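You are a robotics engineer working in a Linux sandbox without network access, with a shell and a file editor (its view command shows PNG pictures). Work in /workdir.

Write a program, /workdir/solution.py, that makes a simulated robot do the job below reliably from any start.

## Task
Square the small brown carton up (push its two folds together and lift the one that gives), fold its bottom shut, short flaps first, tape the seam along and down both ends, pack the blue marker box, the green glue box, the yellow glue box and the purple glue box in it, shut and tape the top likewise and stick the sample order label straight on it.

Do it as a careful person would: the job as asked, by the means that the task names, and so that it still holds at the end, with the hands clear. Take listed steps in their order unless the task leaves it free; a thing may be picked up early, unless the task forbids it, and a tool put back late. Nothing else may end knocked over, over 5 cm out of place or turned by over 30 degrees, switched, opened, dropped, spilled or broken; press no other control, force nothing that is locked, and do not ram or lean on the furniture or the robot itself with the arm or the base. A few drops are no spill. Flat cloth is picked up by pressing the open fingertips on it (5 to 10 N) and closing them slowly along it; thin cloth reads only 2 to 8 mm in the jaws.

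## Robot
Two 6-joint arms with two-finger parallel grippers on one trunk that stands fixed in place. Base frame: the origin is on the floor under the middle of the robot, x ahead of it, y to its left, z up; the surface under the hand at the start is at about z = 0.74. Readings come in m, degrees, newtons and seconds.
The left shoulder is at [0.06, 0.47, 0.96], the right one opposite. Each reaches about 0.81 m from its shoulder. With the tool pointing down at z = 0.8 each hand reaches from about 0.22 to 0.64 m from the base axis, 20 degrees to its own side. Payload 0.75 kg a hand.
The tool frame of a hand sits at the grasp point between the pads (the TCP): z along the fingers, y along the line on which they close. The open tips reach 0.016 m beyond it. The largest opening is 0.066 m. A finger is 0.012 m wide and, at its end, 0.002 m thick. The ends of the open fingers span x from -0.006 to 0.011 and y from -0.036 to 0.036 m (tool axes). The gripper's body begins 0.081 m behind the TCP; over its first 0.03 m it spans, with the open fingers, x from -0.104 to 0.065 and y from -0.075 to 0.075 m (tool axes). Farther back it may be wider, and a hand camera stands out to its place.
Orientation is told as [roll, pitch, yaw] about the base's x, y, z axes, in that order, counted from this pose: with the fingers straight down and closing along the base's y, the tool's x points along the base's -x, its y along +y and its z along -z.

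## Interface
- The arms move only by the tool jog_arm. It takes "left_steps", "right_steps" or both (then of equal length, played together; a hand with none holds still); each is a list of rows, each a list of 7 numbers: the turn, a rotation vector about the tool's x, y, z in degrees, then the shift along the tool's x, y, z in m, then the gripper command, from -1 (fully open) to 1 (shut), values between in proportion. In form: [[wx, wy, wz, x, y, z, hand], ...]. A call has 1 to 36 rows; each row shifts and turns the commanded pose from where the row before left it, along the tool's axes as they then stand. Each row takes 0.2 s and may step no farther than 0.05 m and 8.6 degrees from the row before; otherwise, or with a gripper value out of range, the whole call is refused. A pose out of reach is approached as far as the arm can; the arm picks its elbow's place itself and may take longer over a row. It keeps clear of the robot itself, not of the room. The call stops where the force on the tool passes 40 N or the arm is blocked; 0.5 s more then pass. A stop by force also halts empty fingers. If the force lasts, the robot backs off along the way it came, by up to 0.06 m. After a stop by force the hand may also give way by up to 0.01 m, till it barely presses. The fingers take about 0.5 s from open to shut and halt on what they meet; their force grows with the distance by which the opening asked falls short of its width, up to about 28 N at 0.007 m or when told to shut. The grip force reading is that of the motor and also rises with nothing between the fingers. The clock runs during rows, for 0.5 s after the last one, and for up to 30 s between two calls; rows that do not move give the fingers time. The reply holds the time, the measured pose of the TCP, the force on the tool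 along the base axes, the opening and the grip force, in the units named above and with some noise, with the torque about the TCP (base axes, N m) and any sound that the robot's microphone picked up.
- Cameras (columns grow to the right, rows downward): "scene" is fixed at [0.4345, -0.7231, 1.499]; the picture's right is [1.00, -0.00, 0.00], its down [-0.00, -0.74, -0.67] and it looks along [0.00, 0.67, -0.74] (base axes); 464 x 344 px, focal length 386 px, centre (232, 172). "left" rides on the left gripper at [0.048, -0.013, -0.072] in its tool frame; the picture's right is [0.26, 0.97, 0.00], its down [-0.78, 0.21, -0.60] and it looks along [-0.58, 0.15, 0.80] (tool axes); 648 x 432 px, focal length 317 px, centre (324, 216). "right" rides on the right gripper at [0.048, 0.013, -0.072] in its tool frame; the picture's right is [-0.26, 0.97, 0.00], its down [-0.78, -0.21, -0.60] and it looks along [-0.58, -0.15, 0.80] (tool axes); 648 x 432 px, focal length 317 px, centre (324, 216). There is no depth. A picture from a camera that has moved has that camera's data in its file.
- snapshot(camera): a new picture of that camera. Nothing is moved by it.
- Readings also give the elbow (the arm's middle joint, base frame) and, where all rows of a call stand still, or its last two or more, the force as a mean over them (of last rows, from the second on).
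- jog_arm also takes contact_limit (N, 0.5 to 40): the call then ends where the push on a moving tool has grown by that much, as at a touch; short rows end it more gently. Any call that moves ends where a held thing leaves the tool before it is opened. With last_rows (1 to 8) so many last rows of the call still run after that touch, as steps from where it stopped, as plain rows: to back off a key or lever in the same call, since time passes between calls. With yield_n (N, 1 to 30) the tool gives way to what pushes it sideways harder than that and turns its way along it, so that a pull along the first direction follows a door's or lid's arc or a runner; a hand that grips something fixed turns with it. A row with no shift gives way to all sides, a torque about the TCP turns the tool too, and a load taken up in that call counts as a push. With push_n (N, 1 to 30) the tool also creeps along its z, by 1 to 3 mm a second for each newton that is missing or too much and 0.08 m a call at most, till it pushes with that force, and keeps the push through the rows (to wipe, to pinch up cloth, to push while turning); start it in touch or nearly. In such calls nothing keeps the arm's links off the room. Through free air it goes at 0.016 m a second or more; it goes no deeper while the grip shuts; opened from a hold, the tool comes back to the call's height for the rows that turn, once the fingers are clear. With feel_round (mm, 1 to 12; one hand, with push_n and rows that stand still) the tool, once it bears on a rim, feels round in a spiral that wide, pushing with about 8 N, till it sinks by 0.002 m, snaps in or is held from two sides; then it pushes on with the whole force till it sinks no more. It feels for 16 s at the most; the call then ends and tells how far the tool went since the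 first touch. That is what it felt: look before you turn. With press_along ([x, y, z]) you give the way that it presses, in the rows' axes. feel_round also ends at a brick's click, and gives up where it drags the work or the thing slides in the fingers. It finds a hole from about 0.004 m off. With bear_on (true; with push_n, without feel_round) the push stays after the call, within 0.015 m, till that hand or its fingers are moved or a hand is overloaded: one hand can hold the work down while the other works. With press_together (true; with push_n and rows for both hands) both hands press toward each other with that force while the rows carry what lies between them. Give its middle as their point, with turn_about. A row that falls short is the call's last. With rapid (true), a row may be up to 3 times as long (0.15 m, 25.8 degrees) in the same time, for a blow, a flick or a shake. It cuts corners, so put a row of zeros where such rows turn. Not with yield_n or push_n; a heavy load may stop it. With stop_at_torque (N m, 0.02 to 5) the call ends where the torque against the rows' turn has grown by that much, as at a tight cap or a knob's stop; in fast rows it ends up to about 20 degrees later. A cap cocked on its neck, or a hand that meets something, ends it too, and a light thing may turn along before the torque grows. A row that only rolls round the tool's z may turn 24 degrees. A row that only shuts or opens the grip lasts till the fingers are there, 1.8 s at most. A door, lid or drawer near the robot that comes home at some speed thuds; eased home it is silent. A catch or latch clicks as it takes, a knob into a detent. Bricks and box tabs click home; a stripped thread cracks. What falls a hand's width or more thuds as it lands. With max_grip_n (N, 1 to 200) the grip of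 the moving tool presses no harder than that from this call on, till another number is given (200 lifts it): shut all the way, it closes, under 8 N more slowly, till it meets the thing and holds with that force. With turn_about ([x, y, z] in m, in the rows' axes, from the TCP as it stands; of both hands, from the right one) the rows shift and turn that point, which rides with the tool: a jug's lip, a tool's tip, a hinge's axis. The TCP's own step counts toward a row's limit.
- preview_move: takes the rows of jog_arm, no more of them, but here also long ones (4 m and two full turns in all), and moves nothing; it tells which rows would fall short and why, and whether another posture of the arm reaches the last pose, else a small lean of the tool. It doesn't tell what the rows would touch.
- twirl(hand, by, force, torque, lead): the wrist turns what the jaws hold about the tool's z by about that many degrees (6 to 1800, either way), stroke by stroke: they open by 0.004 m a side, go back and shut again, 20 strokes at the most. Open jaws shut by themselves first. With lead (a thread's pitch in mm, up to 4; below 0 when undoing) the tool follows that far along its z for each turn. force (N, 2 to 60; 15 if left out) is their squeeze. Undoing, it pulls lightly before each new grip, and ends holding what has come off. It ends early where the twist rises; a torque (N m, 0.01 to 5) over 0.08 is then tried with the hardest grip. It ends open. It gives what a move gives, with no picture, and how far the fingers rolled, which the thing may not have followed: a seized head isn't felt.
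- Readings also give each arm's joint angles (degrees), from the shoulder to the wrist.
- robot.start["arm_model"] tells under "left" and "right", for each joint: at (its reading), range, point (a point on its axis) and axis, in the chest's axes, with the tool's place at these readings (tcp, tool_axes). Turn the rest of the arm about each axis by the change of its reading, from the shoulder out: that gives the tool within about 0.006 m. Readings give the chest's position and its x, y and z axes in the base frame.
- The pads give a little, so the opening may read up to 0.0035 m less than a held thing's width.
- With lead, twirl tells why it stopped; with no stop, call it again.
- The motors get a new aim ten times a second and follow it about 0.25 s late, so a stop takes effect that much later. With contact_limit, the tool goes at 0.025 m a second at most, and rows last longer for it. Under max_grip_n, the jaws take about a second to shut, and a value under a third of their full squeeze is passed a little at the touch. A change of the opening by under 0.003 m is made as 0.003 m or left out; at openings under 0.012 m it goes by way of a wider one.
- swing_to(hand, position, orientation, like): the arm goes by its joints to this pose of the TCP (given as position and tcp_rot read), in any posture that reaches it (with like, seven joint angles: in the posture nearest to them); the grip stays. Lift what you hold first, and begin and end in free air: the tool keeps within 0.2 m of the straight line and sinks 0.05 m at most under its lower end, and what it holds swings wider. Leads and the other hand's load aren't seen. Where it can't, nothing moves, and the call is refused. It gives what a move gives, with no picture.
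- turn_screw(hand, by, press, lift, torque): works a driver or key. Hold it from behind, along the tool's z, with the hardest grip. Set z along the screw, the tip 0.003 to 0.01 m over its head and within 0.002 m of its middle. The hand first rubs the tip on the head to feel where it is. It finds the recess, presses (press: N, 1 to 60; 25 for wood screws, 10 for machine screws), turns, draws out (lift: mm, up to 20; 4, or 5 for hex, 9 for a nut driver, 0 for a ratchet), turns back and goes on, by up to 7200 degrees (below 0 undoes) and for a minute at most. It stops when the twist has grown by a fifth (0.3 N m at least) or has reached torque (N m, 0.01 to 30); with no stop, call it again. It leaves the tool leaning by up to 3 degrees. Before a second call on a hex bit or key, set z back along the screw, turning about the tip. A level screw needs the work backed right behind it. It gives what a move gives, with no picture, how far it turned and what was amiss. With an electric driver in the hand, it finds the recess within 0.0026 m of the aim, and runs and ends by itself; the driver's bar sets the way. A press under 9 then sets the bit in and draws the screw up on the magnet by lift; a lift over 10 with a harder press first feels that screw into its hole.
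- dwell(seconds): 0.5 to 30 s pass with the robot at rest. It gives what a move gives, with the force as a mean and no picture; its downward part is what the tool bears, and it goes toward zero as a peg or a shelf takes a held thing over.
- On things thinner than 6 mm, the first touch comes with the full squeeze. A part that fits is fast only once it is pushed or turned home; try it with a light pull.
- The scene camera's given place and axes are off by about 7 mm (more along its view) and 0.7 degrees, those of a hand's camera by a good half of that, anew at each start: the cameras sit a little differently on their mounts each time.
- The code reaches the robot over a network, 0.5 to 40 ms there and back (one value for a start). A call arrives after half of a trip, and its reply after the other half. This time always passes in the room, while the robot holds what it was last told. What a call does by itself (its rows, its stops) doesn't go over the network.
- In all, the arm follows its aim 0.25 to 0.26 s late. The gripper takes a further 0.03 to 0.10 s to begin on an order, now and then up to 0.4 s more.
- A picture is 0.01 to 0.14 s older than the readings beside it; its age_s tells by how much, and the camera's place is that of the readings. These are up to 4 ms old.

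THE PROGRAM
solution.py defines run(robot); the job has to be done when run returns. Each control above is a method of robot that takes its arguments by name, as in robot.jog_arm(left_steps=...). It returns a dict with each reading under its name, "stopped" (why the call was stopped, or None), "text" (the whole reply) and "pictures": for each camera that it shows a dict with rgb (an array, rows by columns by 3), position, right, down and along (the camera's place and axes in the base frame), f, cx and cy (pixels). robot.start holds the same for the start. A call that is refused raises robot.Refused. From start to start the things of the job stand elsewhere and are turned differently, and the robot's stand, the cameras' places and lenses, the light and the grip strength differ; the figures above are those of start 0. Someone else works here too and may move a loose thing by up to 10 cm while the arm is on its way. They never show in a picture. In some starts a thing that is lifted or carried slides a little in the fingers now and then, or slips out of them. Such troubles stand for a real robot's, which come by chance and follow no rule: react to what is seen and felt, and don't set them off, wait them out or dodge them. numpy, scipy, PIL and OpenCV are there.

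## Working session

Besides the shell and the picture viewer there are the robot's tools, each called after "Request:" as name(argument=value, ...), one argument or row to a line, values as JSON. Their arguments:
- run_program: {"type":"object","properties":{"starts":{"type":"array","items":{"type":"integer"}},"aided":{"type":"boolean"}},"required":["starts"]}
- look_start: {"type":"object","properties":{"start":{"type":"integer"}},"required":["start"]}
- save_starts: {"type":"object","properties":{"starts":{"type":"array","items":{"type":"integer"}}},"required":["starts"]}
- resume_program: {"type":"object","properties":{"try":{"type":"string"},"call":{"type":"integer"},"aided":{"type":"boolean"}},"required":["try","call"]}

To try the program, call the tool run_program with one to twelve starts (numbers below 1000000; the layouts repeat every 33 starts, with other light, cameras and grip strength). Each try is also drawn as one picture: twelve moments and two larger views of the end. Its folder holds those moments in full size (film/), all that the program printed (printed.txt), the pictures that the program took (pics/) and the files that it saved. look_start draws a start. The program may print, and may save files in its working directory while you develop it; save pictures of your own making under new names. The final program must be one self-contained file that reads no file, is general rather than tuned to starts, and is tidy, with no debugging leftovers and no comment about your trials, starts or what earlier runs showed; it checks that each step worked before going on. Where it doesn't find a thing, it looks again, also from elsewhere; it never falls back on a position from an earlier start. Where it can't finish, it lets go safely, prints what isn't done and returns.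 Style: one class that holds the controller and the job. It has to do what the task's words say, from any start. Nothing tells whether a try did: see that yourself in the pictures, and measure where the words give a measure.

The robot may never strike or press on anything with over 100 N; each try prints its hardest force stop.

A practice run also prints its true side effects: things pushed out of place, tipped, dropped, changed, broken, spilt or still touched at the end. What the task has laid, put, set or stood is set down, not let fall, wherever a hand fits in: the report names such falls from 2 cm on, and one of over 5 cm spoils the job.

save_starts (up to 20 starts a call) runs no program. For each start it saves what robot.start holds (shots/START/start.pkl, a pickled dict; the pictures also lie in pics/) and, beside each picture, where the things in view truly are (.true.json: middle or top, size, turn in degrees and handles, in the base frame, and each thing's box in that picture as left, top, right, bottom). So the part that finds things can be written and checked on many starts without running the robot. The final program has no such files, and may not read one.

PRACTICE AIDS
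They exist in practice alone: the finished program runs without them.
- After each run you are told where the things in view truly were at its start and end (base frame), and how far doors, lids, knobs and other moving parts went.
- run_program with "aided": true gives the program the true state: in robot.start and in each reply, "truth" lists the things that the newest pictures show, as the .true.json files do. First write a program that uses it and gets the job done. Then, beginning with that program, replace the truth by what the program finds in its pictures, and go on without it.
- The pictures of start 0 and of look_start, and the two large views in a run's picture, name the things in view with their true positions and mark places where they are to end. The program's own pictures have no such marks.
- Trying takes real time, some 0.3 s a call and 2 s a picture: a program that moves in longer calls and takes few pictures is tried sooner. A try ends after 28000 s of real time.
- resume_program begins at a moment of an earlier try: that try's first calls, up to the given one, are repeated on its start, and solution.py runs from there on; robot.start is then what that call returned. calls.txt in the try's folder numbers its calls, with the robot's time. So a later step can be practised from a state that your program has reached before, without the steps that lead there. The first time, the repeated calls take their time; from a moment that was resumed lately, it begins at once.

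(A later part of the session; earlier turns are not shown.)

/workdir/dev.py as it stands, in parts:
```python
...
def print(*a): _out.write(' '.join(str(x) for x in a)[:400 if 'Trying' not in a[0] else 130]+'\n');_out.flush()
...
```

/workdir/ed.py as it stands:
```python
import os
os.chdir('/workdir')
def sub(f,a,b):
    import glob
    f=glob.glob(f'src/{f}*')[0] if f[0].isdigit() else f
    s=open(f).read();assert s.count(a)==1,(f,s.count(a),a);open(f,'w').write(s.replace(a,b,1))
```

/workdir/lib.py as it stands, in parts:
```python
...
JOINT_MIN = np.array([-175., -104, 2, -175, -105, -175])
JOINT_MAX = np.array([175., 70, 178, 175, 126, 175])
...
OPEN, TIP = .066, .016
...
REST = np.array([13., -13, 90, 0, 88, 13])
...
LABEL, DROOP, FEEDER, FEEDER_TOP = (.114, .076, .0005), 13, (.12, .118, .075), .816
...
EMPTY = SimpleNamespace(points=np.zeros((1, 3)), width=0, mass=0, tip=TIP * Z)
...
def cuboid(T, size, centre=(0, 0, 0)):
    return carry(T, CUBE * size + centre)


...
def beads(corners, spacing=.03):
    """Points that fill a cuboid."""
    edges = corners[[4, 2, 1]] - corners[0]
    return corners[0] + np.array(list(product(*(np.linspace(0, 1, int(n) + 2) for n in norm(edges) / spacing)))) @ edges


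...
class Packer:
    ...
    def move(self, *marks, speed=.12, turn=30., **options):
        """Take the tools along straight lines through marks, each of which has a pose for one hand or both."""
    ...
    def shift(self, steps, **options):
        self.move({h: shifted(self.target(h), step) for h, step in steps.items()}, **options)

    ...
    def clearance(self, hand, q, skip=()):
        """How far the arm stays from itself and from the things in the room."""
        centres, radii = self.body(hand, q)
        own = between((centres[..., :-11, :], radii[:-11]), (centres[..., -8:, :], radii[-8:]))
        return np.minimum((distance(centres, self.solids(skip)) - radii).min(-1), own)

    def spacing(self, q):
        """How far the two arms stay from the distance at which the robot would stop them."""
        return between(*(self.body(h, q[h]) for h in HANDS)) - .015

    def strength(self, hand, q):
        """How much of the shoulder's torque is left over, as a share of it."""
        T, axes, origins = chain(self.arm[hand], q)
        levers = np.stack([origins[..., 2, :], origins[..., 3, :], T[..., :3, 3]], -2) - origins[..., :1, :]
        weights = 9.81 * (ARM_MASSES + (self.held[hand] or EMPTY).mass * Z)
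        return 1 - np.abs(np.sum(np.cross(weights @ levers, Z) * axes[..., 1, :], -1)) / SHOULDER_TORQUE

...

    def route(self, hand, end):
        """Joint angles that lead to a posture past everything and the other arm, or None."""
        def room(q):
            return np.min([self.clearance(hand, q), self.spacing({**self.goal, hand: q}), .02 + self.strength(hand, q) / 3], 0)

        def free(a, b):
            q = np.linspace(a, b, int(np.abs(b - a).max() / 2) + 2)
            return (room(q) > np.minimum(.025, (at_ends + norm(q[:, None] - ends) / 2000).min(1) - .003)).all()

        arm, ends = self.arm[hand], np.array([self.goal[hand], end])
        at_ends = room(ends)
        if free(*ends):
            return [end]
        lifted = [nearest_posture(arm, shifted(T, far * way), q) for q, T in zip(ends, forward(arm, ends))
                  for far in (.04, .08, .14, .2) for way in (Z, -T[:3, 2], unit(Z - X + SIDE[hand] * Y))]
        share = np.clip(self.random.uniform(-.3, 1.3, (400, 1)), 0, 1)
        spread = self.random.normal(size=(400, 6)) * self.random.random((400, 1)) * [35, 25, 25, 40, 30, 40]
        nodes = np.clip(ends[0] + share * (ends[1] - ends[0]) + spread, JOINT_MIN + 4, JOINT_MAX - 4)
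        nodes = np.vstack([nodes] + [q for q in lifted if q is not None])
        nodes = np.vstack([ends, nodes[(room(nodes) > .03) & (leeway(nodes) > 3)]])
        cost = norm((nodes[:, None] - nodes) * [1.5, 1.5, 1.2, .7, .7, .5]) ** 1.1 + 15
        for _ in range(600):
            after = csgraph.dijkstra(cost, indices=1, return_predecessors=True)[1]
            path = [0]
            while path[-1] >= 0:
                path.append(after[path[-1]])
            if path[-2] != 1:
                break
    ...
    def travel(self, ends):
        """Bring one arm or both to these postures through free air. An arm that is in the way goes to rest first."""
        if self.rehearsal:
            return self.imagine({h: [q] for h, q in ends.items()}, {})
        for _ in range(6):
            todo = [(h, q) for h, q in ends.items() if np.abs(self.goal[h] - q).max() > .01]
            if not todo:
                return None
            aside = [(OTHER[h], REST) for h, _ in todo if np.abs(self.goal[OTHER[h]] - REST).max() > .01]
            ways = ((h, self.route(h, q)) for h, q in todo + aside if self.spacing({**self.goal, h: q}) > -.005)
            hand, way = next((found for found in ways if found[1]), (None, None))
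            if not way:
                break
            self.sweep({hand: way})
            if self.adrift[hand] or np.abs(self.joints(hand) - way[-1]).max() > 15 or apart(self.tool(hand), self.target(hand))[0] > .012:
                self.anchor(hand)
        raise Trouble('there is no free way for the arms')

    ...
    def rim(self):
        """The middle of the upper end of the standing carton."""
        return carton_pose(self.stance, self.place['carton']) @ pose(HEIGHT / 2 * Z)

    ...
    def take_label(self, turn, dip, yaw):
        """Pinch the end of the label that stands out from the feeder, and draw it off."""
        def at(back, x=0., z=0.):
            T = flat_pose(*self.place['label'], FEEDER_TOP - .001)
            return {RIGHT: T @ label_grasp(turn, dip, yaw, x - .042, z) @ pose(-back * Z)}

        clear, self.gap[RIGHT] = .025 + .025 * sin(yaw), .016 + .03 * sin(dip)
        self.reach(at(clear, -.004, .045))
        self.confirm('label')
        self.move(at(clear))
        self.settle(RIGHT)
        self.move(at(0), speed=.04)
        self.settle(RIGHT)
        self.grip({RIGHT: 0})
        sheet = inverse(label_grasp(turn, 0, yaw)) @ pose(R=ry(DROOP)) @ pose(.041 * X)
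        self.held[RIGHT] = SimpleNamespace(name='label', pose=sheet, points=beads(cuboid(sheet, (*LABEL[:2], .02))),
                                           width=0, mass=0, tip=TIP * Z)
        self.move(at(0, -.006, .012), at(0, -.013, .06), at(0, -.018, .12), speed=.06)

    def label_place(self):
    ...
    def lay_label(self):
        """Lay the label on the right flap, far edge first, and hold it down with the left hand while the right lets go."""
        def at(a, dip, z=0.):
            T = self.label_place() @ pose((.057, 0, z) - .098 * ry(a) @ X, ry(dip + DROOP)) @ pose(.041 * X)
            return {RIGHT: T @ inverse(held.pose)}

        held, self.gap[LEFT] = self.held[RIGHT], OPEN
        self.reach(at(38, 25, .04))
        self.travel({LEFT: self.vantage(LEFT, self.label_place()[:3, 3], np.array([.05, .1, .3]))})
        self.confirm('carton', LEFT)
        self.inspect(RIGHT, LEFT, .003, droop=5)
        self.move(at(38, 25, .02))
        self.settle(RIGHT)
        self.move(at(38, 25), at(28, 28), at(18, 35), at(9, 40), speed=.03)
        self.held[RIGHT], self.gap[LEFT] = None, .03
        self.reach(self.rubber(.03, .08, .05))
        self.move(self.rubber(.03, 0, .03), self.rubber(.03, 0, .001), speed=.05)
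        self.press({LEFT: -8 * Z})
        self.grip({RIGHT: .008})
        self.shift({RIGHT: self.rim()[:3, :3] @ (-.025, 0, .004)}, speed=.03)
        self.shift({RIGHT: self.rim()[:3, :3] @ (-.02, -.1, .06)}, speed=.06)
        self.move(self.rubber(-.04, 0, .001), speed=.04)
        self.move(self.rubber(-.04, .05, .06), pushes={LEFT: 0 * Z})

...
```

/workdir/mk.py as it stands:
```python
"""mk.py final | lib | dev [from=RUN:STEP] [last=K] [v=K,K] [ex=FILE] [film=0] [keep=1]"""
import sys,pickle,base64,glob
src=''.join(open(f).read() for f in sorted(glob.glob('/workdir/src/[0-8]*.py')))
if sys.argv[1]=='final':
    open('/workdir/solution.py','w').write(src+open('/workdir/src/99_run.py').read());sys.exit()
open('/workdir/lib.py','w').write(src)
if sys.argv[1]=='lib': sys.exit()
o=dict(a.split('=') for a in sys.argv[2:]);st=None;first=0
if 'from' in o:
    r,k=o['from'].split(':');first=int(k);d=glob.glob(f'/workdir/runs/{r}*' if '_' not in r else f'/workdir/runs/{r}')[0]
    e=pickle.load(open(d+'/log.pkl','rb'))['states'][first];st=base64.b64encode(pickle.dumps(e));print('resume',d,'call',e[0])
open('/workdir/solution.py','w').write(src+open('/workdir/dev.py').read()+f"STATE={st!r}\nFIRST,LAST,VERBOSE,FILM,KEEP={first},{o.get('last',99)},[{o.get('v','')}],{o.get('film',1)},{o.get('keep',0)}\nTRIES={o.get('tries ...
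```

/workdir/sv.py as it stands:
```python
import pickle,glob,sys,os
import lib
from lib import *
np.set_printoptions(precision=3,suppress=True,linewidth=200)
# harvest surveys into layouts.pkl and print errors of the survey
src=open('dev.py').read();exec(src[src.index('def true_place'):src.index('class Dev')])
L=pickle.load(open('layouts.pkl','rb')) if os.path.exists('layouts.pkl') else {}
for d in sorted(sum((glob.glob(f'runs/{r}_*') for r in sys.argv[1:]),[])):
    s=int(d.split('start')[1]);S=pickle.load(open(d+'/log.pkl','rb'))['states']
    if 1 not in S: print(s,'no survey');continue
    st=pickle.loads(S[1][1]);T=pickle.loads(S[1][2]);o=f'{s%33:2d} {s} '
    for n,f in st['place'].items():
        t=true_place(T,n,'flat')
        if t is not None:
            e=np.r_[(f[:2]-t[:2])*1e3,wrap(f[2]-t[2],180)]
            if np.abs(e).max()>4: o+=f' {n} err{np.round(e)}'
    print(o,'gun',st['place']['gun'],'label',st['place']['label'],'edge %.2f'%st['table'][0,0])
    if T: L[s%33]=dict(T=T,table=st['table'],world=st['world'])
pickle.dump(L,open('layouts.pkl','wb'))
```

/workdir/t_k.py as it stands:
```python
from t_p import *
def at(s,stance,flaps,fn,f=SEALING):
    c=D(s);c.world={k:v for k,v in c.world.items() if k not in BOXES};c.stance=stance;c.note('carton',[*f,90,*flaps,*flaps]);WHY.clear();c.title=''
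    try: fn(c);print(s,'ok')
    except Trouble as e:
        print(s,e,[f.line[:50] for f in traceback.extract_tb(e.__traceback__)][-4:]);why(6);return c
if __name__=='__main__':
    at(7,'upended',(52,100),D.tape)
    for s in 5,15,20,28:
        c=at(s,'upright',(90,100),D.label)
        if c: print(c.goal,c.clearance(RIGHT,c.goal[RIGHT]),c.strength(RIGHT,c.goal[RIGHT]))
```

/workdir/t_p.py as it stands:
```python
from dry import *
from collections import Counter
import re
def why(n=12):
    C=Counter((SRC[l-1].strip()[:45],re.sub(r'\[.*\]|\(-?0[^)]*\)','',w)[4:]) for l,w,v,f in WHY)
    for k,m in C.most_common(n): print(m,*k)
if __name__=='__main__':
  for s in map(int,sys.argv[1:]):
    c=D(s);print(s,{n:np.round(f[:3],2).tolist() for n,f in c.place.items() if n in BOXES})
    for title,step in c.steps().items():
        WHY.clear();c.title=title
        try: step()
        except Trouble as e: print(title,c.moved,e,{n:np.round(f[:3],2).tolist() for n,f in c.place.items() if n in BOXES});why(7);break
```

```bash
cd /workdir && cat > /tmp/e.py <<'EOF'
from ed import *
sub('70', """        self.held[RIGHT] = SimpleNamespace(name='label', pose=sheet, points=beads(cuboid(sheet, (*LABEL[:2], .02))),
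                                           width=0, mass=0, tip=TIP * Z)
        self.move(at(0, -.006, .012), at(0, -.013, .06), at(0, -.018, .12), speed=.06)
""", """        self.held[RIGHT] = SimpleNamespace(name='label', pose=sheet, **vars(EMPTY))
        self.move(at(0, -.006, .012), at(0, -.013, .06), at(0, -.018, .13), speed=.06)
        self.held[RIGHT].points = beads(cuboid(sheet, (*LABEL[:2], .02)))
""")
sub('70', "self.shift({RIGHT: self.rim()[:3, :3] @ (-.02, -.1, .06)}, speed=.06)", "self.shift({RIGHT: .07 * Z - .1 * Y}, speed=.06)")
EOF
python3 /tmp/e.py && python3 mk.py lib && cat > t_k2.py <<'EOF'
from t_k import *
for s in map(int,sys.argv[1:]):
    t=time.time();c=at(s,'upright',(90,100),D.label);print('%.0fs'%(time.time()-t))
    if c: print(c.goal,c.clearance(RIGHT,c.goal[RIGHT]),c.strength(RIGHT,c.goal[RIGHT]),c.place['label'])
EOF
OMP_NUM_THREADS=1 python3 t_k2.py 2 5 20 28
```

```text
2 ok
0s
5 ok
0s
20 ok
0s
28 ok
0s
```

```bash
cd /workdir && cat > /tmp/e.py <<'EOF'
from ed import *
sub('20', """    def route(self, hand, end):
        \"\"\"Joint angles that lead to a posture past everything and the other arm, or None.\"\"\"""", """    def route(self, hand, end, scatter):
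        \"\"\"Joint angles that lead to a posture past everything and the other arm, or None.\"\"\"""")
sub('20', """        spread = self.random.normal(size=(400, 6)) * self.random.random((400, 1)) * [35, 25, 25, 40, 30, 40]
        nodes = np.clip(ends[0] + share * (ends[1] - ends[0]) + spread, JOINT_MIN + 4, JOINT_MAX - 4)
        nodes = np.vstack([nodes] + [q for q in lifted if q is not None])
""", """        spread = scatter * self.random.normal(size=(400, 6)) * self.random.random((400, 1)) * [35, 25, 25, 40, 30, 40]
        nodes = np.clip(ends[0] + share * (ends[1] - ends[0]) + spread, JOINT_MIN + 4, JOINT_MAX - 4)
        nodes = np.vstack([nodes, REST] + [q for q in lifted if q is not None])
""")
sub('20', """            ways = ((h, self.route(h, q)) for h, q in todo + aside if self.spacing({**self.goal, h: q}) > -.005)
""", """            ways = ((h, self.route(h, q, scatter)) for scatter in (1, 2, .5, 1.5) for h, q in todo + aside
                    if self.spacing({**self.goal, h: q}) > -.005)
""")
EOF
python3 /tmp/e.py && python3 mk.py dev && (OMP_NUM_THREADS=1 nohup python3 dry.py > /tmp/dry.txt 2>&1 &)
```

```text
(no output)
```

Request:
run_program(
  starts=[66,68,69,70],
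  aided=true,
)

```text
start 66: the program ran to its end; ended at 389 s after 233 calls; force stops 1, the hardest at 41 N; side effects: none; picture: runs/087_start66/film.png
truly, at the start (base frame, m): small brown carton middle [0.323, -0.036, 0.742], turned -93.0 degrees; blue marker box middle [0.556, 0.23, 0.76], turned 36.0 degrees; small brown carton inside top [0.278, -0.034, 0.828], turned -93.0 degrees; green glue box middle [0.3, 0.333, 0.761], turned 77.0 degrees; yellow glue box middle [0.402, 0.186, 0.754], turned -17.0 degrees; purple glue box middle [0.444, 0.334, 0.754], turned -5.0 degrees; sample order label middle [0.513, -0.393, 0.815], turned -82.0 degrees; small brown carton left wall middle [0.324, -0.001, 0.749], turned to 2.0 degrees (shut 90.0, open 0.0); small brown carton left bottom flap middle [0.235, 0.003, 0.749], turned to 0.0 degrees (shut 90.0, open 0.0); small brown carton front bottom flap middle [0.229, -0.032, 0.742], turned to 0.0 degrees (shut 90.0, open 0.0); small brown carton left top flap middle [0.414, -0.006, 0.749], turned to 0.0 degrees (shut 90.0, open 0.0); small brown carton front top flap middle [0.416, -0.041, 0.742], turned to 0.0 degrees (shut 90.0, open 0.0); small brown carton back wall middle [0.314, -0.206, 0.752], turned to 178.0 degrees (shut 90.0, open 0.0); small brown carton back bottom flap middle [0.221, -0.202, 0.752], turned to 0.0 degrees (shut 90.0, open 0.0); small brown carton back top flap middle [0.408, -0.211, 0.752], turned to 0.0 degrees (shut 90.0, open 0.0)
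truly, at the end (base frame, m): small brown carton middle [0.338, -0.132, 0.876], turned -20.0 degrees; blue marker box middle [0.401, 0.437, 0.76], turned -90.0 degrees; small brown carton inside top [0.368, -0.05, 0.921], turned -20.0 degrees; green glue box middle [0.3, 0.333, 0.761], turned 77.0 degrees; yellow glue box middle [0.482, 0.457, 0.754], turned -90.0 degrees; purple glue box middle [0.3, 0.478, 0.754], turned 0.0 degrees; sample order label middle [0.513, -0.393, 0.815], turned -82.0 degrees; small brown carton front bottom flap middle [0.338, -0.132, 0.97], turned to -0.7 degrees (shut 90.0, open 0.0); small brown carton right bottom flap middle [0.444, -0.077, 0.912], turned to 104.5 degrees (shut 90.0, open 0.0); label feeder middle [0.539, -0.39, 0.777], turned -82.0 degrees; small brown carton back bottom flap middle [0.399, 0.031, 0.97], turned to 0.0 degrees (shut 90.0, open 0.0); blue tape gun middle [0.404, -0.565, 0.769], turned 4.0 degrees; small brown carton right wall middle [0.483, -0.092, 0.876], turned to 89.6 degrees (shut 90.0, open 0.0); small brown carton left bottom flap middle [0.293, -0.023, 0.913], turned to 104.3 degrees (shut 90.0, open 0.0); small brown carton front top flap middle [0.339, -0.131, 0.783], turned to 0.7 degrees (shut 90.0, open 0.0)
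truly, parts that move: small brown carton left wall turns from 90 (shut) to 0 (open) degrees: 2 at the start, 2 to 132.7 on the way, 89.6 at the end; small brown carton left bottom flap turns from 90 (shut) to 0 (open) degrees: 0 at the start, -0.4 to 172 on the way, 104.3 at the end; small brown carton front bottom flap turns from 90 (shut) to 0 (open) degrees: 0 at the start, -0.7 to 0.4 on the way, -0.7 at the end; small brown carton left top flap turns from 90 (shut) to 0 (open) degrees: 0 at the start, 0 to 0 on the way, 0 at the end; small brown carton front top flap turns from 90 (shut) to 0 (open) degrees: 0 at the start, 0 to 0.7 on the way, 0.7 at the end; small brown carton back wall turns from 90 (shut) to 0 (open) degrees: 178 at the start, 47.3 to 178 on the way, 90.4 at the end; small brown carton back bottom flap turns from 90 (shut) to 0 (open) degrees: 0 at the start, 0 to 0 on the way, 0 at the end; small brown carton back top flap turns from 90 (shut) to 0 (open) degrees: 0 at the start, 0 to 0.4 on the way, 0.4 at the end

start 68: the program ran to its end; ended at 286 s after 116 calls; force stops 0; side effects: none; picture: runs/087_start68/film.png
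truly, at the start (base frame, m): small brown carton middle [0.332, 0.065, 0.742], turned -77.0 degrees; blue marker box middle [0.548, 0.364, 0.76], turned -89.0 degrees; small brown carton inside top [0.289, 0.055, 0.828], turned -77.0 degrees; green glue box middle [0.429, 0.447, 0.761], turned 91.0 degrees; yellow glue box middle [0.38, 0.304, 0.754], turned -9.0 degrees; purple glue box middle [0.313, 0.493, 0.754], turned 174.0 degrees; sample order label middle [0.379, -0.294, 0.815], turned -98.0 degrees; small brown carton back bottom flap middle [0.28, -0.122, 0.752], turned to 0.0 degrees (shut 90.0, open 0.0); small brown carton back wall middle [0.371, -0.1, 0.752], turned to 178.0 degrees (shut 90.0, open 0.0); small brown carton front bottom flap middle [0.241, 0.043, 0.742], turned to 0.0 degrees (shut 90.0, open 0.0); small brown carton left bottom flap middle [0.236, 0.078, 0.749], turned to 0.0 degrees (shut 90.0, open 0.0); small brown carton left wall middle [0.324, 0.099, 0.749], turned to 2.0 degrees (shut 90.0, open 0.0); small brown carton back top flap middle [0.462, -0.079, 0.752], turned to 0.0 degrees (shut 90.0, open 0.0); small brown carton front top flap middle [0.423, 0.087, 0.742], turned to 0.0 degrees (shut 90.0, open 0.0); small brown carton left top flap middle [0.411, 0.12, 0.749], turned to 0.0 degrees (shut 90.0, open 0.0); label feeder middle [0.405, -0.297, 0.777], turned -98.0 degrees
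truly, at the end (base frame, m): small brown carton middle [0.332, 0.065, 0.742], turned -77.0 degrees; blue marker box middle [0.548, 0.364, 0.76], turned -89.0 degrees; small brown carton inside top [0.289, 0.055, 0.828], turned -77.0 degrees; green glue box middle [0.429, 0.447, 0.761], turned 91.0 degrees; yellow glue box middle [0.438, 0.565, 0.754], turned 0.0 degrees; purple glue box middle [0.294, 0.563, 0.754], turned -180.0 degrees; sample order label middle [0.379, -0.294, 0.815], turned -98.0 degrees; label feeder middle [0.405, -0.297, 0.777], turned -98.0 degrees; blue tape gun middle [0.416, -0.467, 0.769], turned -9.0 degrees
truly, parts that move: small brown carton back bottom flap turns from 90 (shut) to 0 (open) degrees: 0 at the start, 0 to 0 on the way, 0 at the end; small brown carton back wall turns from 90 (shut) to 0 (open) degrees: 178 at the start, 178 to 178 on the way, 178 at the end; small brown carton front bottom flap turns from 90 (shut) to 0 (open) degrees: 0 at the start, 0 to 0 on the way, 0 at the end; small brown carton left bottom flap turns from 90 (shut) to 0 (open) degrees: 0 at the start, 0 to 0 on the way, 0 at the end; small brown carton left wall turns from 90 (shut) to 0 (open) degrees: 2 at the start, 2 to 2 on the way, 2 at the end; small brown carton back top flap turns from 90 (shut) to 0 (open) degrees: 0 at the start, 0 to 0 on the way, 0 at the end; small brown carton front top flap turns from 90 (shut) to 0 (open) degrees: 0 at the start, 0 to 0 on the way, 0 at the end; small brown carton left top flap turns from 90 (shut) to 0 (open) degrees: 0 at the start, 0 to 0 on the way, 0 at the end

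start 69: the program ran to its end; ended at 682 s after 359 calls; force stops 2, the hardest at 40 N; side effects: none; picture: runs/087_start69/film.png
truly, at the start (base frame, m): small brown carton middle [0.331, -0.041, 0.742], turned -75.0 degrees; blue marker box middle [0.467, 0.415, 0.76], turned 49.0 degrees; small brown carton inside top [0.288, -0.053, 0.828], turned -75.0 degrees; green glue box middle [0.577, 0.003, 0.761], turned 27.0 degrees; yellow glue box middle [0.268, 0.207, 0.754], turned -159.0 degrees; purple glue box middle [0.282, 0.362, 0.754], turned -131.0 degrees; sample order label middle [0.482, -0.383, 0.815], turned -81.0 degrees; small brown carton back wall middle [0.374, -0.206, 0.752], turned to 178.0 degrees (shut 90.0, open 0.0); small brown carton back bottom flap middle [0.283, -0.229, 0.752], turned to 0.0 degrees (shut 90.0, open 0.0); small brown carton left wall middle [0.322, -0.007, 0.749], turned to 2.0 degrees (shut 90.0, open 0.0); small brown carton front bottom flap middle [0.24, -0.065, 0.742], turned to 0.0 degrees (shut 90.0, open 0.0); small brown carton left bottom flap middle [0.235, -0.03, 0.749], turned to 0.0 degrees (shut 90.0, open 0.0); small brown carton back top flap middle [0.465, -0.182, 0.752], turned to 0.0 degrees (shut 90.0, open 0.0); small brown carton front top flap middle [0.421, -0.017, 0.742], turned to 0.0 degrees (shut 90.0, open 0.0); small brown carton left top flap middle [0.409, 0.016, 0.749], turned to 0.0 degrees (shut 90.0, open 0.0); label feeder middle [0.508, -0.379, 0.777], turned -81.0 degrees
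truly, at the end (base frame, m): small brown carton middle [0.341, -0.048, 0.792], turned 153.0 degrees; blue marker box middle [0.296, 0.482, 0.76], turned 0.0 degrees; small brown carton inside top [0.38, 0.029, 0.748], turned 153.0 degrees; green glue box middle [0.515, 0.464, 0.761], turned -89.0 degrees; yellow glue box middle [0.433, 0.464, 0.754], turned 90.0 degrees; purple glue box middle [0.282, 0.362, 0.754], turned -131.0 degrees; sample order label middle [0.482, -0.383, 0.815], turned -81.0 degrees; small brown carton front top flap middle [0.334, -0.062, 0.884], turned to -20.1 degrees (shut 90.0, open 0.0); small brown carton back top flap middle [0.422, 0.122, 0.884], turned to -19.7 degrees (shut 90.0, open 0.0); small brown carton right top flap middle [0.256, 0.091, 0.88], turned to -19.9 degrees (shut 90.0, open 0.0); small brown carton left top flap middle [0.501, -0.031, 0.88], turned to -20.0 degrees (shut 90.0, open 0.0); small brown carton right wall middle [0.269, 0.085, 0.792], turned to 88.7 degrees (shut 90.0, open 0.0); small brown carton back wall middle [0.415, 0.108, 0.792], turned to 91.3 degrees (shut 90.0, open 0.0); small brown carton left wall middle [0.487, -0.024, 0.792], turned to 88.7 degrees (shut 90.0, open 0.0); small brown carton right bottom flap middle [0.307, 0.066, 0.754], turned to 101.8 degrees (shut 90.0, open 0.0); small brown carton front bottom flap middle [0.36, -0.01, 0.742], turned to 90.7 degrees (shut 90.0, open 0.0)
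truly, parts that move: small brown carton back wall turns from 90 (shut) to 0 (open) degrees: 178 at the start, 46.2 to 178 on the way, 91.3 at the end; small brown carton back bottom flap turns from 90 (shut) to 0 (open) degrees: 0 at the start, 0 to 91 on the way, 90.7 at the end; small brown carton left wall turns from 90 (shut) to 0 (open) degrees: 2 at the start, 2 to 133.8 on the way, 88.7 at the end; small brown carton front bottom flap turns from 90 (shut) to 0 (open) degrees: 0 at the start, -0.6 to 91 on the way, 90.7 at the end; small brown carton left bottom flap turns from 90 (shut) to 0 (open) degrees: 0 at the start, -0.1 to 172 on the way, 101.5 at the end; small brown carton back top flap turns from 90 (shut) to 0 (open) degrees: 0 at the start, -40 to 2.6 on the way, -19.7 at the end; small brown carton front top flap turns from 90 (shut) to 0 (open) degrees: 0 at the start, -40.4 to 2.7 on the way, -20.1 at the end; small brown carton left top flap turns from 90 (shut) to 0 (open) degrees: 0 at the start, -40 to 0.1 on the way, -20 at the end

start 70: the program ran to its end; ended at 523 s after 266 calls; force stops 0; side effects: none; picture: runs/087_start70/film.png
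truly, at the start (base frame, m): blue marker box middle [0.542, 0.165, 0.76], turned 76.0 degrees; small brown carton inside top [0.229, -0.068, 0.828], turned -68.0 degrees; green glue box middle [0.379, 0.209, 0.761], turned 136.0 degrees; yellow glue box middle [0.251, 0.18, 0.754], turned -118.0 degrees; purple glue box middle [0.357, 0.354, 0.754], turned 30.0 degrees; sample order label middle [0.411, -0.394, 0.815], turned -80.0 degrees; small brown carton back wall middle [0.335, -0.208, 0.752], turned to 178.0 degrees (shut 90.0, open 0.0); small brown carton back top flap middle [0.422, -0.172, 0.752], turned to 0.0 degrees (shut 90.0, open 0.0); small brown carton front top flap middle [0.357, -0.015, 0.742], turned to 0.0 degrees (shut 90.0, open 0.0); small brown carton left wall middle [0.257, -0.018, 0.749], turned to 2.0 degrees (shut 90.0, open 0.0); small brown carton left top flap middle [0.34, 0.016, 0.749], turned to 0.0 degrees (shut 90.0, open 0.0); small brown carton back bottom flap middle [0.249, -0.244, 0.752], turned to 0.0 degrees (shut 90.0, open 0.0); small brown carton left bottom flap middle [0.174, -0.053, 0.749], turned to 0.0 degrees (shut 90.0, open 0.0); label feeder middle [0.437, -0.389, 0.777], turned -80.0 degrees
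truly, at the end (base frame, m): small brown carton middle [0.348, -0.047, 0.792], turned 153.0 degrees; blue marker box middle [0.602, 0.48, 0.76], turned 0.0 degrees; small brown carton inside top [0.386, 0.031, 0.748], turned 153.0 degrees; green glue box middle [0.299, 0.4, 0.761], turned -180.0 degrees; yellow glue box middle [0.441, 0.46, 0.754], turned 0.0 degrees; purple glue box middle [0.3, 0.48, 0.754], turned 0.0 degrees; sample order label middle [0.411, -0.394, 0.815], turned -80.0 degrees; small brown carton front top flap middle [0.341, -0.059, 0.884], turned to -19.3 degrees (shut 90.0, open 0.0); small brown carton back top flap middle [0.426, 0.124, 0.884], turned to -19.4 degrees (shut 90.0, open 0.0); small brown carton right top flap middle [0.261, 0.093, 0.88], turned to -20.2 degrees (shut 90.0, open 0.0); small brown carton left top flap middle [0.506, -0.028, 0.88], turned to -20.4 degrees (shut 90.0, open 0.0); small brown carton right wall middle [0.275, 0.087, 0.792], turned to 87.7 degrees (shut 90.0, open 0.0); small brown carton back wall middle [0.419, 0.111, 0.792], turned to 92.3 degrees (shut 90.0, open 0.0); small brown carton left wall middle [0.492, -0.022, 0.792], turned to 87.7 degrees (shut 90.0, open 0.0); small brown carton right bottom flap middle [0.313, 0.069, 0.754], turned to 101.0 degrees (shut 90.0, open 0.0); small brown carton front bottom flap middle [0.367, -0.008, 0.742], turned to 90.5 degrees (shut 90.0, open 0.0)
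truly, parts that move: small brown carton back wall turns from 90 (shut) to 0 (open) degrees: 178 at the start, 48.2 to 178 on the way, 92.3 at the end; small brown carton back top flap turns from 90 (shut) to 0 (open) degrees: 0 at the start, -39.4 to 1.4 on the way, -19.4 at the end; small brown carton front top flap turns from 90 (shut) to 0 (open) degrees: 0 at the start, -39.1 to 2.6 on the way, -19.3 at the end; small brown carton left wall turns from 90 (shut) to 0 (open) degrees: 2 at the start, 2 to 131.8 on the way, 87.7 at the end; small brown carton left top flap turns from 90 (shut) to 0 (open) degrees: 0 at the start, -40.5 to 0 on the way, -20.4 at the end; small brown carton back bottom flap turns from 90 (shut) to 0 (open) degrees: 0 at the start, 0 to 90.6 on the way, 90.5 at the end; small brown carton left bottom flap turns from 90 (shut) to 0 (open) degrees: 0 at the start, 0 to 172 on the way, 100.5 at the end; small brown carton right wall turns from 90 (shut) to 0 (open) degrees: 2 at the start, 2 to 131.8 on the way, 87.7 at the end
```

```bash
cd /workdir; cat /tmp/dry.txt; for s in 66 68; do echo "#### $s"; grep -v '^ *[~^]*$' runs/087_start$s/out.txt | cut -c1-170; done
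```

```text
4 no carton
 9 0.37,-0.01,-100 0.37,-0.05,-20 0.37,-0.05,-20 p g b slidepack the [  0.38   0.01 -25.  ] y ok 522s
17 ['y', '?g[  0.52   0.35 107.  ]'] FAIL make room: the arms cannot get at it
      self.reach(at(.1)) | the place is out of reach [1]
      self.reach(at(.1)) | the left arm would come to its limits [ 17.  42.  61. 174. -94. 123.] [1]
20 0.39,0.13,-72 0.37,-0.05,-20 0.37,-0.05,-20 p b slideturn the [  0.38   0.06 -25.  ] ok 162s
ok  0/13s  1/13s  2/52s  3/18s  5/44s  6/33s  7/61s  8/9s 10/55s 11/21s 12/9s 13/9s 14/12s 15/21s 16/20s 18/10s 19/11s 21/13s 22/41s 23/9s 24/11s 25/11s 26/44s 27/11s 28/34s 29/29s 30/9s 31/21s 32/9s
#### 66
== 0 look over the table n0 t0
[39] end B(323,-36,742) y-93 t0 
== 1 make room n39 t44
  do carry_off ['left', 0, 10, 0, 0] [0]
  conf 42 purple (-1,-1,0) 84 0
  inspect 47 (-5,1,0,0,-1,0) 0.98 151 doubt (7,4,7,5,9,4)
  do land [0.3, 0.48, 0] [0]
  do carry_off ['left', 0, 10, 0, 0] [0]
  conf 53 blue (0,-1,0) 86 0
  inspect 61 (-1,1,2,0,-1,0) 0.95 155 doubt (33,4,13,5,12,4)
  do land [0.4, 0.44, -90] [0]
  do carry_off ['left', 0, 10, 0, 0] [0]
  conf 67 yellow (0,-1,0) 83 0
  inspect 74 (-2,1,0,0,-1,0) 0.99 155 doubt (8,4,7,5,9,4)
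  do land [0.48, 0.46, -90] [0]
  do slide [-0.04, 0] [0, 0]
  conf 81 carton (-3,0,-1) 72 0
  see 89 carton  (410,-53,-100,2,0,0,0,0) moved(0,-3,0) err(1,2,0) 0.95 355
[90] end B(424,28,742) y-100 t0 
== 2 square the carton up n90 t150
  do action [28, -90] [0, 0]
  conf 93 carton (-3,0,0) 139 0
STOP 99 stopped in row 2 (right hand): the force on the tool passed its limit at 41 N (the readings are from after the
Trying to square the carton up: stopped in row 2 (right hand): the force on the tool passed its limit at 41 N (the readings are fr
  see 113 carton  (408,-64,-100,2,0,0,0,0) moved(-2,-10,0) err(1,3,0) 1.00 414
  do action [28, -90] [0, 0]
  conf 116 carton (-3,-1,-1) 136 0
Trying to square the carton up: the carton does not open
  see 140 carton  (395,-49,-105,2,0,0,0,0) moved(-13,15,-5) err(1,2,0) 1.00 403
  do action [28, -90] [0, 0]
  conf 143 carton (-2,0,-1) 118 0
  see 168 carton  (412,17,-106,83,0,0,0,1) moved(-5,-16,-1) err(1,3,0) 0.94 332
[169] end B(414,23,742) y-106 t0 LW84 
== 3 stand it on its top n169 t276
  do action [0.05, 20, 0.365, 0] [0, 0]
  conf 172 carton (2,1,1) 54 13
  see 186 carton  (366,-2,-91,92,1,3,1,0) moved(1,-2,-1) err(0,2,0) 0.82 326 0.76 311 upended 19
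[187] end B(279,-4,876) y-91 t90 LW91 
== 4 fold the short bottom flaps n187 t310
  do action [0, 18] [0, 0]
  conf 190 carton (2,1,0) 68 43
  see 200 carton  (369,-45,-20,90,-3,100,4,100) moved(-1,5,0) err(1,5,0) 0.88 246
[201] end B(338,-132,876) y-20 t90 LB104 LW90 RB104 
== 5 fold the long bottom flaps n201 t342
  do action [48] [0, 0]
  conf 204 carton (-4,-16,-7) 95 35
Trying to fold the long bottom flaps: the carton is not where it was
  see 212 carton  (368,-45,-20,90,-3,100,4,100) moved(-1,0,0) err(0,5,0) 0.81 211 0.80 215 upended 11
  do action [48] [0, 0]
  conf 215 carton (-4,-16,-7) 95 34
Trying to fold the long bottom flaps: the carton is not where it was
  see 223 carton  (368,-46,-19,90,-3,99,4,100) moved(0,0,0) err(0,5,1) 0.79 214 0.79 212 upended 11
  do action [48] [0, 0]
  conf 226 carton (-4,-16,-7) 95 35
Trying to fold the long bottom flaps: the carton is not where it was
[231] end B(338,-132,876) y-20 t90 LB104 LW90 RB104 
Not done: fold the long bottom flaps; tape the bottom; put the gun down; turn the carton over; spread the top flaps; pack the yellow box; pack the purple box; pack the gr
time 389.0 calls 233
#### 68
== 0 look over the table n0 t0
[39] end B(332,65,742) y-77 t0 
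== 1 make room n39 t45
  do carry_off ['left', 0, 10, 0, 0] [0]
  conf 42 purple (-1,1,0) 81 0
  inspect 49 (-4,0,0,0,-1,0) 0.97 140 doubt (8,4,7,5,9,4)
  do land [0.3, 0.56, 0] [0]
  do carry_off ['left', 0, 10, 0, 0] [0]
  conf 55 yellow (-1,0,0) 81 0
  inspect 61 (-2,0,2,0,-1,0) 0.93 143 doubt (9,4,8,5,10,4)
  do land [0.44, 0.56, 0] [0]
  do slide [-0.04, 0] [0, 0]
  conf 68 carton (0,-1,0) 1 30
Trying to make room: the carton is not where it was
  see 77 carton  (348,-21,-77,2,0,0,0,0) moved(0,2,0) err(-3,-3,0) 0.95 280
  see 81 purple  (296,559,0) moved(-4,-1,0) err(2,-4,0) 0.99 75
  see 85 yellow  (439,559,2) moved(-1,-1,2) err(1,-6,2) 0.89 70
  do slide [-0.04, 0] [0, 0]
  conf 88 carton (0,0,-2) 2 31
Trying to make room: the carton is not where it was
  see 97 carton  (348,-21,-77,2,0,0,0,0) moved(0,0,0) err(-3,-4,0) 0.92 274
  see 101 purple  (296,559,0) moved(0,0,0) err(2,-4,0) 0.99 77
  see 105 yellow  (439,561,0) moved(0,2,-1) err(1,-4,0) 0.92 76
  do slide [-0.04, 0] [0, 0]
  conf 108 carton (0,0,0) 0 33
Trying to make room: the carton is not where it was
[114] end B(332,65,742) y-77 t0 
Not done: make room; square the carton up; stand it on its top; fold the short bottom flaps; fold the long bottom flaps; tape the bottom; put the gun down; turn the carto
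time 285.5 calls 116
```

```bash
cd /workdir && for s in 69 70; do echo "#### $s"; grep -v '^ *[~^]*$' runs/087_start$s/out.txt | cut -c1-170; done; python3 sv.py 087
```

```text
#### 69
== 0 look over the table n0 t0
[39] end B(331,-41,742) y-75 t0 
== 1 make room n39 t44
  do carry_off ['left', 0, 10, 0, 0] [0]
  conf 42 blue (-2,-2,-1) 82 0
  inspect 49 (0,0,2,0,0,0) 0.91 116 doubt (39,4,15,5,20,5)
  do land [0.3, 0.48, 0] [0]
  do carry_off ['left', 0, 10, 0, 0] [0]
  conf 55 yellow (0,0,0) 69 0
  inspect 61 (-1,1,-1,0,-1,0) 0.95 141 doubt (10,4,7,5,9,4)
  do land [0.44, 0.46, -90] [0]
  do carry_off ['left', -25, 45, -12, 0.025] [0]
  conf 67 green (-2,1,-1) 45 0
STOP 71 stopped in row 4 (left hand): the held thing left the tool; the commanded pose is now the measured one
Trying to make room: stopped in row 4 (left hand): the held thing left the tool; the commanded pose is now the measured one
  see 84 blue  (301,480,1) moved(1,0,1) err(5,-2,1) 0.94 116
  see 88 green  (574,3,4) moved(-5,6,3) err(3,-4,0) 0.99 102
  see 92 yellow  (438,463,-90) moved(-2,3,0) err(5,-1,0) 0.97 75
  do carry_off ['left', 0, 35, -12, 0.025] [0]
  conf 95 green (-1,0,1) 57 0
  inspect 101 (2,0,3,0,2,0) 0.76 65 doubt (11,5,21,5,37,5)
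  do land [0.52, 0.46, -90] [0]
  do slide [-0.04, 0] [0, 0]
  conf 108 carton (-1,2,0) 94 0
  see 116 carton  (409,-35,-101,2,0,0,0,0) moved(-1,-5,-1) err(3,-3,0) 0.99 345
[117] end B(422,51,742) y-101 t0 
== 2 square the carton up n117 t224
  do action [28, -90] [0, 0]
  conf 120 carton (0,2,0) 91 0
STOP 128 stopped in row 5 (right hand): the force on the tool passed its limit at 40 N (the readings are from after the
Trying to square the carton up: stopped in row 5 (right hand): the force on the tool passed its limit at 40 N (the readings are fr
  see 142 carton  (409,-38,-103,2,0,0,0,0) moved(0,-3,-2) err(3,-3,-1) 1.00 407
  do action [28, -90] [0, 0]
  conf 145 carton (0,2,0) 92 0
STOP 149 stopped in row 5 (right hand): the force on the tool passed its limit at 40 N (the readings are from after the
Trying to square the carton up: stopped in row 5 (right hand): the force on the tool passed its limit at 40 N (the readings are fr
  see 163 carton  (409,-38,-103,2,0,0,0,0) moved(0,1,0) err(3,-2,-1) 0.99 388
  do action [28, -90] [0, 0]
  conf 166 carton (0,1,0) 92 0
  see 191 carton  (427,32,-103,87,0,-1,0,0) moved(0,-14,0) err(4,-4,-1) 0.95 378
[192] end B(424,40,742) y-102 t0 LW87 
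== 3 stand it on its top n192 t340
  do action [0.05, 20, 0.365, 0] [0, 0]
  conf 195 carton (-2,-1,0) 119 0
  see 208 carton  (365,0,-90,90,2,2,1,1) moved(0,0,0) err(4,-1,0) 0.96 408
[209] end B(274,2,876) y-90 t90 LW90 
== 4 fold the short bottom flaps n209 t373
  do action [0, 18] [0, 0]
  conf 212 carton (-3,0,-1) 70 5
  see 222 carton  (369,-48,-20,90,-2,100,3,100) moved(-1,2,0) err(2,-1,-1) 0.89 275
[223] end B(338,-129,876) y-19 t90 LB104 LW89 RB104 
== 5 fold the long bottom flaps n223 t402
  do action [48] [0, 0]
  conf 226 carton (-2,-2,1) 76 1
  see 234 carton  (368,-49,-20,91,54,100,52,100) moved(-1,-1,0) err(2,-1,-1) 0.98 362
[235] end B(337,-129,876) y-19 t90 BB52 FB52 LB104 LW90 RB104 
== 6 tape the bottom n235 t424
  do action [22, 9] [0]
  conf 238 gun (3,3,2) 115 104
  do stroke [] [0, 0]
  inspect 248 (0,0,0,0,1,0) 0.00 0 doubt (4,1,4,5,34,5)
  conf 249 carton (-1,-1,0) 91 7
Trying to tape the bottom: the tape does not take on the far end
  see 270 carton NOT (368,-49,-20,90,90,100,90,100) moved(0,0,0) err(5,-5,-1) 0.52 190 0.15 50 upended 11
  see 274 carton  (365,-45,-19,89,55,100,54,97) moved(-3,4,1) err(2,-2,0) 0.66 462 0.60 409 upended 11
  do stroke [] [0, 0]
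  inspect 278 (0,0,0,0,7,0) 0.77 141 doubt (4,1,4,5,3,5)
  conf 279 carton (-3,-2,1) 91 7
    286 heard: rip
    287 heard: rip
    290 heard: rip
    291 heard: rip, rip
    296 heard: rip, rip, rip, rip
    302 heard: rip
    303 heard: rip
    305 heard: snap
  see 309 carton  (363,-45,-20,90,86,100,85,100) moved(-2,0,0) err(1,-3,-1) 0.98 168
[310] end B(332,-124,876) y-19 t90 BB91 FB91 LB104 LW89 RB104 
== 7 put the gun down n310 t573
  do action [50, 0.025, 9] [0]
  conf 318 gun (9,1,-3) 185 97
[319] end B(332,-124,876) y-19 t90 
== 8 turn the carton over n319 t592
  do action [1] [0, 1]
  conf 323 carton (1,-1,0) 63 1
  see 338 carton  (382,25,-27,91,1,-1,2,-1) moved(2,0,-2) err(4,-3,-1) 0.92 258
[339] end B(341,-51,792) y154 t90 BB91 FB91 LW89 RB103 
== 9 spread the top flaps n339 t642
  do action [] [0, 0]
  conf 342 carton (-2,1,0) 106 1
  do action [] [0, 0]
  conf 349 carton (-1,1,1) 99 3
  see 357 carton  (382,27,-27,90,-18,-20,-20,-21) moved(0,2,0) err(4,-3,0) 0.90 258
[358] end B(341,-48,792) y153 t90 BT-20 FB91 FT-20 LT-20 LW89 RB102 RT-20 
== 10 pack the yellow box n358 t682
  inside y(-148,412,14,-63,0)
[359] end B(341,-48,792) y153 t90 BT-20 FB91 FT-20 LT-20 LW89 RB102 RT-20 
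p):
  File "solution.py", line 1842, in feasible
    return Packer.feasible(s,action,*v)
  File "solution.py", line 817, in feasible
    action(*variant)
  File "solution.py", line 1175, in pack
    self.look_inside(name)
  File "solution.py", line 1813, in look_inside
    try: Packer.look_inside(s,n)
  File "solution.py", line 1196, in look_inside
    cast = np.median(sample(view.rgb, project(view, level(TABLE + .05)))[inside], axis=0) / view.white
AttributeError: 'NoneType' object has no attribute 'rgb'
time 681.8 calls 359
#### 70
== 0 look over the table n0 t0
[39] end 
== 1 make room n39 t44
  do carry_off ['left', 0, 10, 0, 0] [0]
  conf 42 purple (0,-1,1) 84 0
  inspect 50 (-2,0,1,0,-1,0) 0.92 123 doubt (8,4,7,5,10,4)
  do land [0.3, 0.48, 0] [0]
  do carry_off ['left', 0, 10, 0, 0] [0]
  conf 56 green (0,0,0) 79 0
  inspect 61 (0,0,0,0,-1,0) 0.99 135 doubt (8,4,8,5,11,4)
  do land [0.3, 0.4, 0] [0]
  do carry_off ['left', 180, 10, 0, 0] [0]
  conf 67 yellow (0,0,0) 81 0
  inspect 72 (0,0,-1,0,-1,0) 0.99 132 doubt (11,4,7,5,9,5)
  do land [0.44, 0.46, 0] [0]
  do carry_off ['left', 0, 10, 0, 0] [0]
  conf 78 blue (-1,-1,0) 86 0
  inspect 83 (-1,1,-2,0,0,0) 0.94 127 doubt (37,4,15,5,15,4)
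  do land [0.6, 0.48, 0] [0]
  do slide [0.04, 0] [0, 0]
  conf 90 carton (0,-2,0) 54 0
  see 98 carton  (429,6,-101,2,0,0,0,0) moved(-1,-4,-1) err(-1,-2,0) 0.98 396
[99] end B(446,92,742) y-101 t0 
== 2 square the carton up n99 t179
  do action [28, -90] [0, 0]
  conf 102 carton (-3,-2,0) 108 0
  see 127 carton  (444,74,-101,83,0,-1,0,0) moved(-1,-16,0) err(-2,-2,0) 0.91 355
[128] end B(448,87,742) y-101 t0 LW82 
== 3 stand it on its top n128 t231
  do action [0.025, 27, 0.365, 0] [0, 0]
  conf 131 carton (-2,0,0) 93 1
  see 144 carton  (367,0,-90,90,1,2,1,1) moved(2,0,0) err(-4,-2,0) 0.93 413
[145] end B(284,2,876) y-90 t90 LW90 
== 4 fold the short bottom flaps n145 t264
  do action [0, 18] [0, 0]
  conf 148 carton (1,0,0) 78 9
  see 158 carton  (368,-44,-18,88,-2,100,2,100) moved(-2,6,2) err(-3,-1,0) 0.88 271
[159] end B(341,-125,876) y-18 t90 LB115 LW88 RB115 
== 5 fold the long bottom flaps n159 t294
  do action [48] [0, 0]
  conf 162 carton (1,-1,0) 68 4
  see 170 carton  (365,-44,-18,89,56,100,52,100) moved(-2,0,0) err(-5,0,0) 0.95 343
[171] end B(340,-125,876) y-18 t90 BB52 FB52 LB104 LW88 RB104 
== 6 tape the bottom n171 t316
  do action [34, 0] [0]
  conf 174 gun (1,3,0) 188 75
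  do stroke [] [0, 0]
  inspect 184 (0,0,0,0,5,0) 0.69 107 doubt (4,1,4,5,4,5)
  conf 185 carton (0,-2,0) 91 5
    193 heard: rip
    194 heard: rip
    197 heard: rip
    198 heard: rip, rip
    203 heard: rip, rip, rip, rip
    208 heard: rip
    209 heard: rip
    211 heard: snap
  see 215 carton  (366,-43,-18,88,87,100,86,100) moved(0,1,0) err(-4,-2,0) 0.95 164
[216] end B(340,-123,876) y-18 t90 BB91 FB91 LB104 LW88 RB104 
== 7 put the gun down n216 t411
  do action [50, 0, 9] [0]
  conf 224 gun (5,6,-1) 196 84
[225] end B(340,-123,876) y-18 t90 BB91 
== 8 turn the carton over n225 t429
  do action [1] [0, 1]
  conf 229 carton (2,1,0) 108 0
  see 245 carton  (381,29,-27,91,1,0,2,-3) moved(1,4,-2) err(-1,-2,0) 0.82 248 0.36 89 upright 11
[246] end B(346,-48,792) y153 t90 LW88 RB102 
== 9 spread the top flaps n246 t480
  do action [] [0, 0]
  conf 249 carton (-2,0,0) 78 0
  do action [] [0, 0]
  conf 256 carton (-5,-2,1) 95 2
  see 264 carton  (382,30,-26,91,-17,-20,-17,-22) moved(1,1,0) err(-1,-2,1) 0.80 239 0.80 238 upright 11
[265] end B(348,-47,792) y153 t90 BT-19 FB90 FT-19 LT-20 LW88 RB101 RT-20 
== 10 pack the yellow box n265 t521
  inside y(-143,407,14,27,0)
[266] end B(348,-47,792) y153 t90 BT-19 FB90 FT-19 LT-20 LW88 RB101 RT-20 
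p):
  File "solution.py", line 1842, in feasible
    return Packer.feasible(s,action,*v)
  File "solution.py", line 817, in feasible
    action(*variant)
  File "solution.py", line 1175, in pack
    self.look_inside(name)
  File "solution.py", line 1813, in look_inside
    try: Packer.look_inside(s,n)
  File "solution.py", line 1196, in look_inside
    cast = np.median(sample(view.rgb, project(view, level(TABLE + .05)))[inside], axis=0) / view.white
AttributeError: 'NoneType' object has no attribute 'rgb'
time 521.2 calls 266
 0 66  gun [ 0.407 -0.562  4.952] label [ 0.516 -0.389  8.785] edge 0.13
 2 68  carton err[-3. -5. -0.] gun err[-6. -3. -0.] label err[-4. -3.  0.] yellow err[ 0. -5. -0.] purple err[ 1. -5.  0.] green err[ 1. -6. -0.] blue err[-1. -5. -1.] gun [ 0.41  -0.47  -9.417] label [ 0.375 -0.297 -7.985] edge 0.18
 3 69  carton err[ 2. -4. -1.] yellow err[ 4. -1.  0.] purple err[ 5. -1. -0.] green err[ 4. -3. -0.] blue err[ 6. -2.  1.] gun [ 0.391 -0.528  0.395] label [ 0.484 -0.386  8.543] edge 0.19
 4 70  gun err[-4. -2.  0.] gun [ 0.405 -0.569  9.259] label [ 0.408 -0.396  9.641] edge 0.13
```

```bash
cd /workdir && cat ov.py film.py; python3 ov.py 087_start68 68,88 && cp v/a.png v/b.png; python3 ov.py 087_start66 190,204
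```

```text
"""ov.py RUN n,n,... [cols scale] : hand views with the outline of the noted shapes; green = on colour edge"""
import sys,glob,pickle,lib
from lib import *
from t_v import mont
def load(r):
    L=pickle.load(open(glob.glob(f'/workdir/runs/{r}*')[0]+'/log.pkl','rb'));V={}
    for d in L['views']:
        v=SimpleNamespace(**d);v.rgb=cv2.imdecode(v.rgb,1);V[v.n]=v
    return L,V
def draw(im,v,sh):
    for col,parts in sh.items():
        px=project(v,np.array(parts));w,nr=outline(px,im.shape[:2]);P=(w@px.reshape(-1,3))[:,:2]
        if not len(P): continue
        i,o=(sample(odds(v,col),(P+k*nr)[None])[0] for k in(-4,4))
        for p,a,b in zip(P,i,o): cv2.circle(im,tuple(np.int32(p*4)),6,(0,255,0) if min(a,-b)>.4 else(255,0,0) if a<-.5 else(255,0,255) if b>.5 else(255,255,0),-1,cv2.LINE_AA,2)
    return im
def shapes(v,names):
    S=[]
    for n in names:
        if n=='held': S+=[posed_shape(h.name,v.tool[k]@h.pose) for k,h in v.held.items() if h]
        else: S.append(carton_shape(v.stance,v.place[n]) if n=='carton' else resting_shape(n,v.place[n]))
    return S
if __name__=='__main__':
    L,V=load(sys.argv[1]);W=[]
    for a in sys.argv[2].split(','):
        n,*names=a.split(':');v=V[int(n)];im=v.rgb.copy()
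        for sh in shapes(v,names or['carton']): draw(im,v,sh)
        W.append(im)
    mont(W,'/workdir/v/a.png',int(sys.argv[3]) if len(sys.argv)>3 else 2,float(sys.argv[4]) if len(sys.argv)>4 else 1.)
"""film.py RUN [steps|a-b calls] [cols scale]: montage of the scene pictures;  views.py-like with 'v' prefix"""
import sys,pickle,glob,cv2,numpy as np
d=sorted(glob.glob(f'/workdir/runs/{sys.argv[1]}*' if '_' not in sys.argv[1] else f'/workdir/runs/{sys.argv[1]}'))[0];L=pickle.load(open(d+'/log.pkl','rb'))
sel=sys.argv[2] if len(sys.argv)>2 else '0-9999';hand=sel[0]=='v';sel=sel.lstrip('v')
F=[(v['n'],v['step'],v['rgb']) for v in L['views']] if hand else L['film']
if '-' in sel: a,b=map(int,sel.split('-'));F=[f for f in F if a<=f[0]<=b]
else: F=[f for f in F if f[0] in eval(f'[{sel}]')]
cols=int(sys.argv[3]) if len(sys.argv)>3 else 4;sc=float(sys.argv[4]) if len(sys.argv)>4 else .7
ims=[]
for n,k,b in F:
    im=cv2.resize(cv2.imdecode(b,1)[:,:,::-1],None,fx=sc,fy=sc,interpolation=cv2.INTER_AREA);cv2.putText(im,f'{n} s{k}',(3,14),0,.5,(0,255,255),1,cv2.LINE_AA);ims.append(im)
ims+=[ims[0]*0]*(-len(ims)%cols)
cv2.imwrite('/workdir/v/a.png',np.vstack([np.hstack(ims[i:i+cols]) for i in range(0,len(ims),cols)]))
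```

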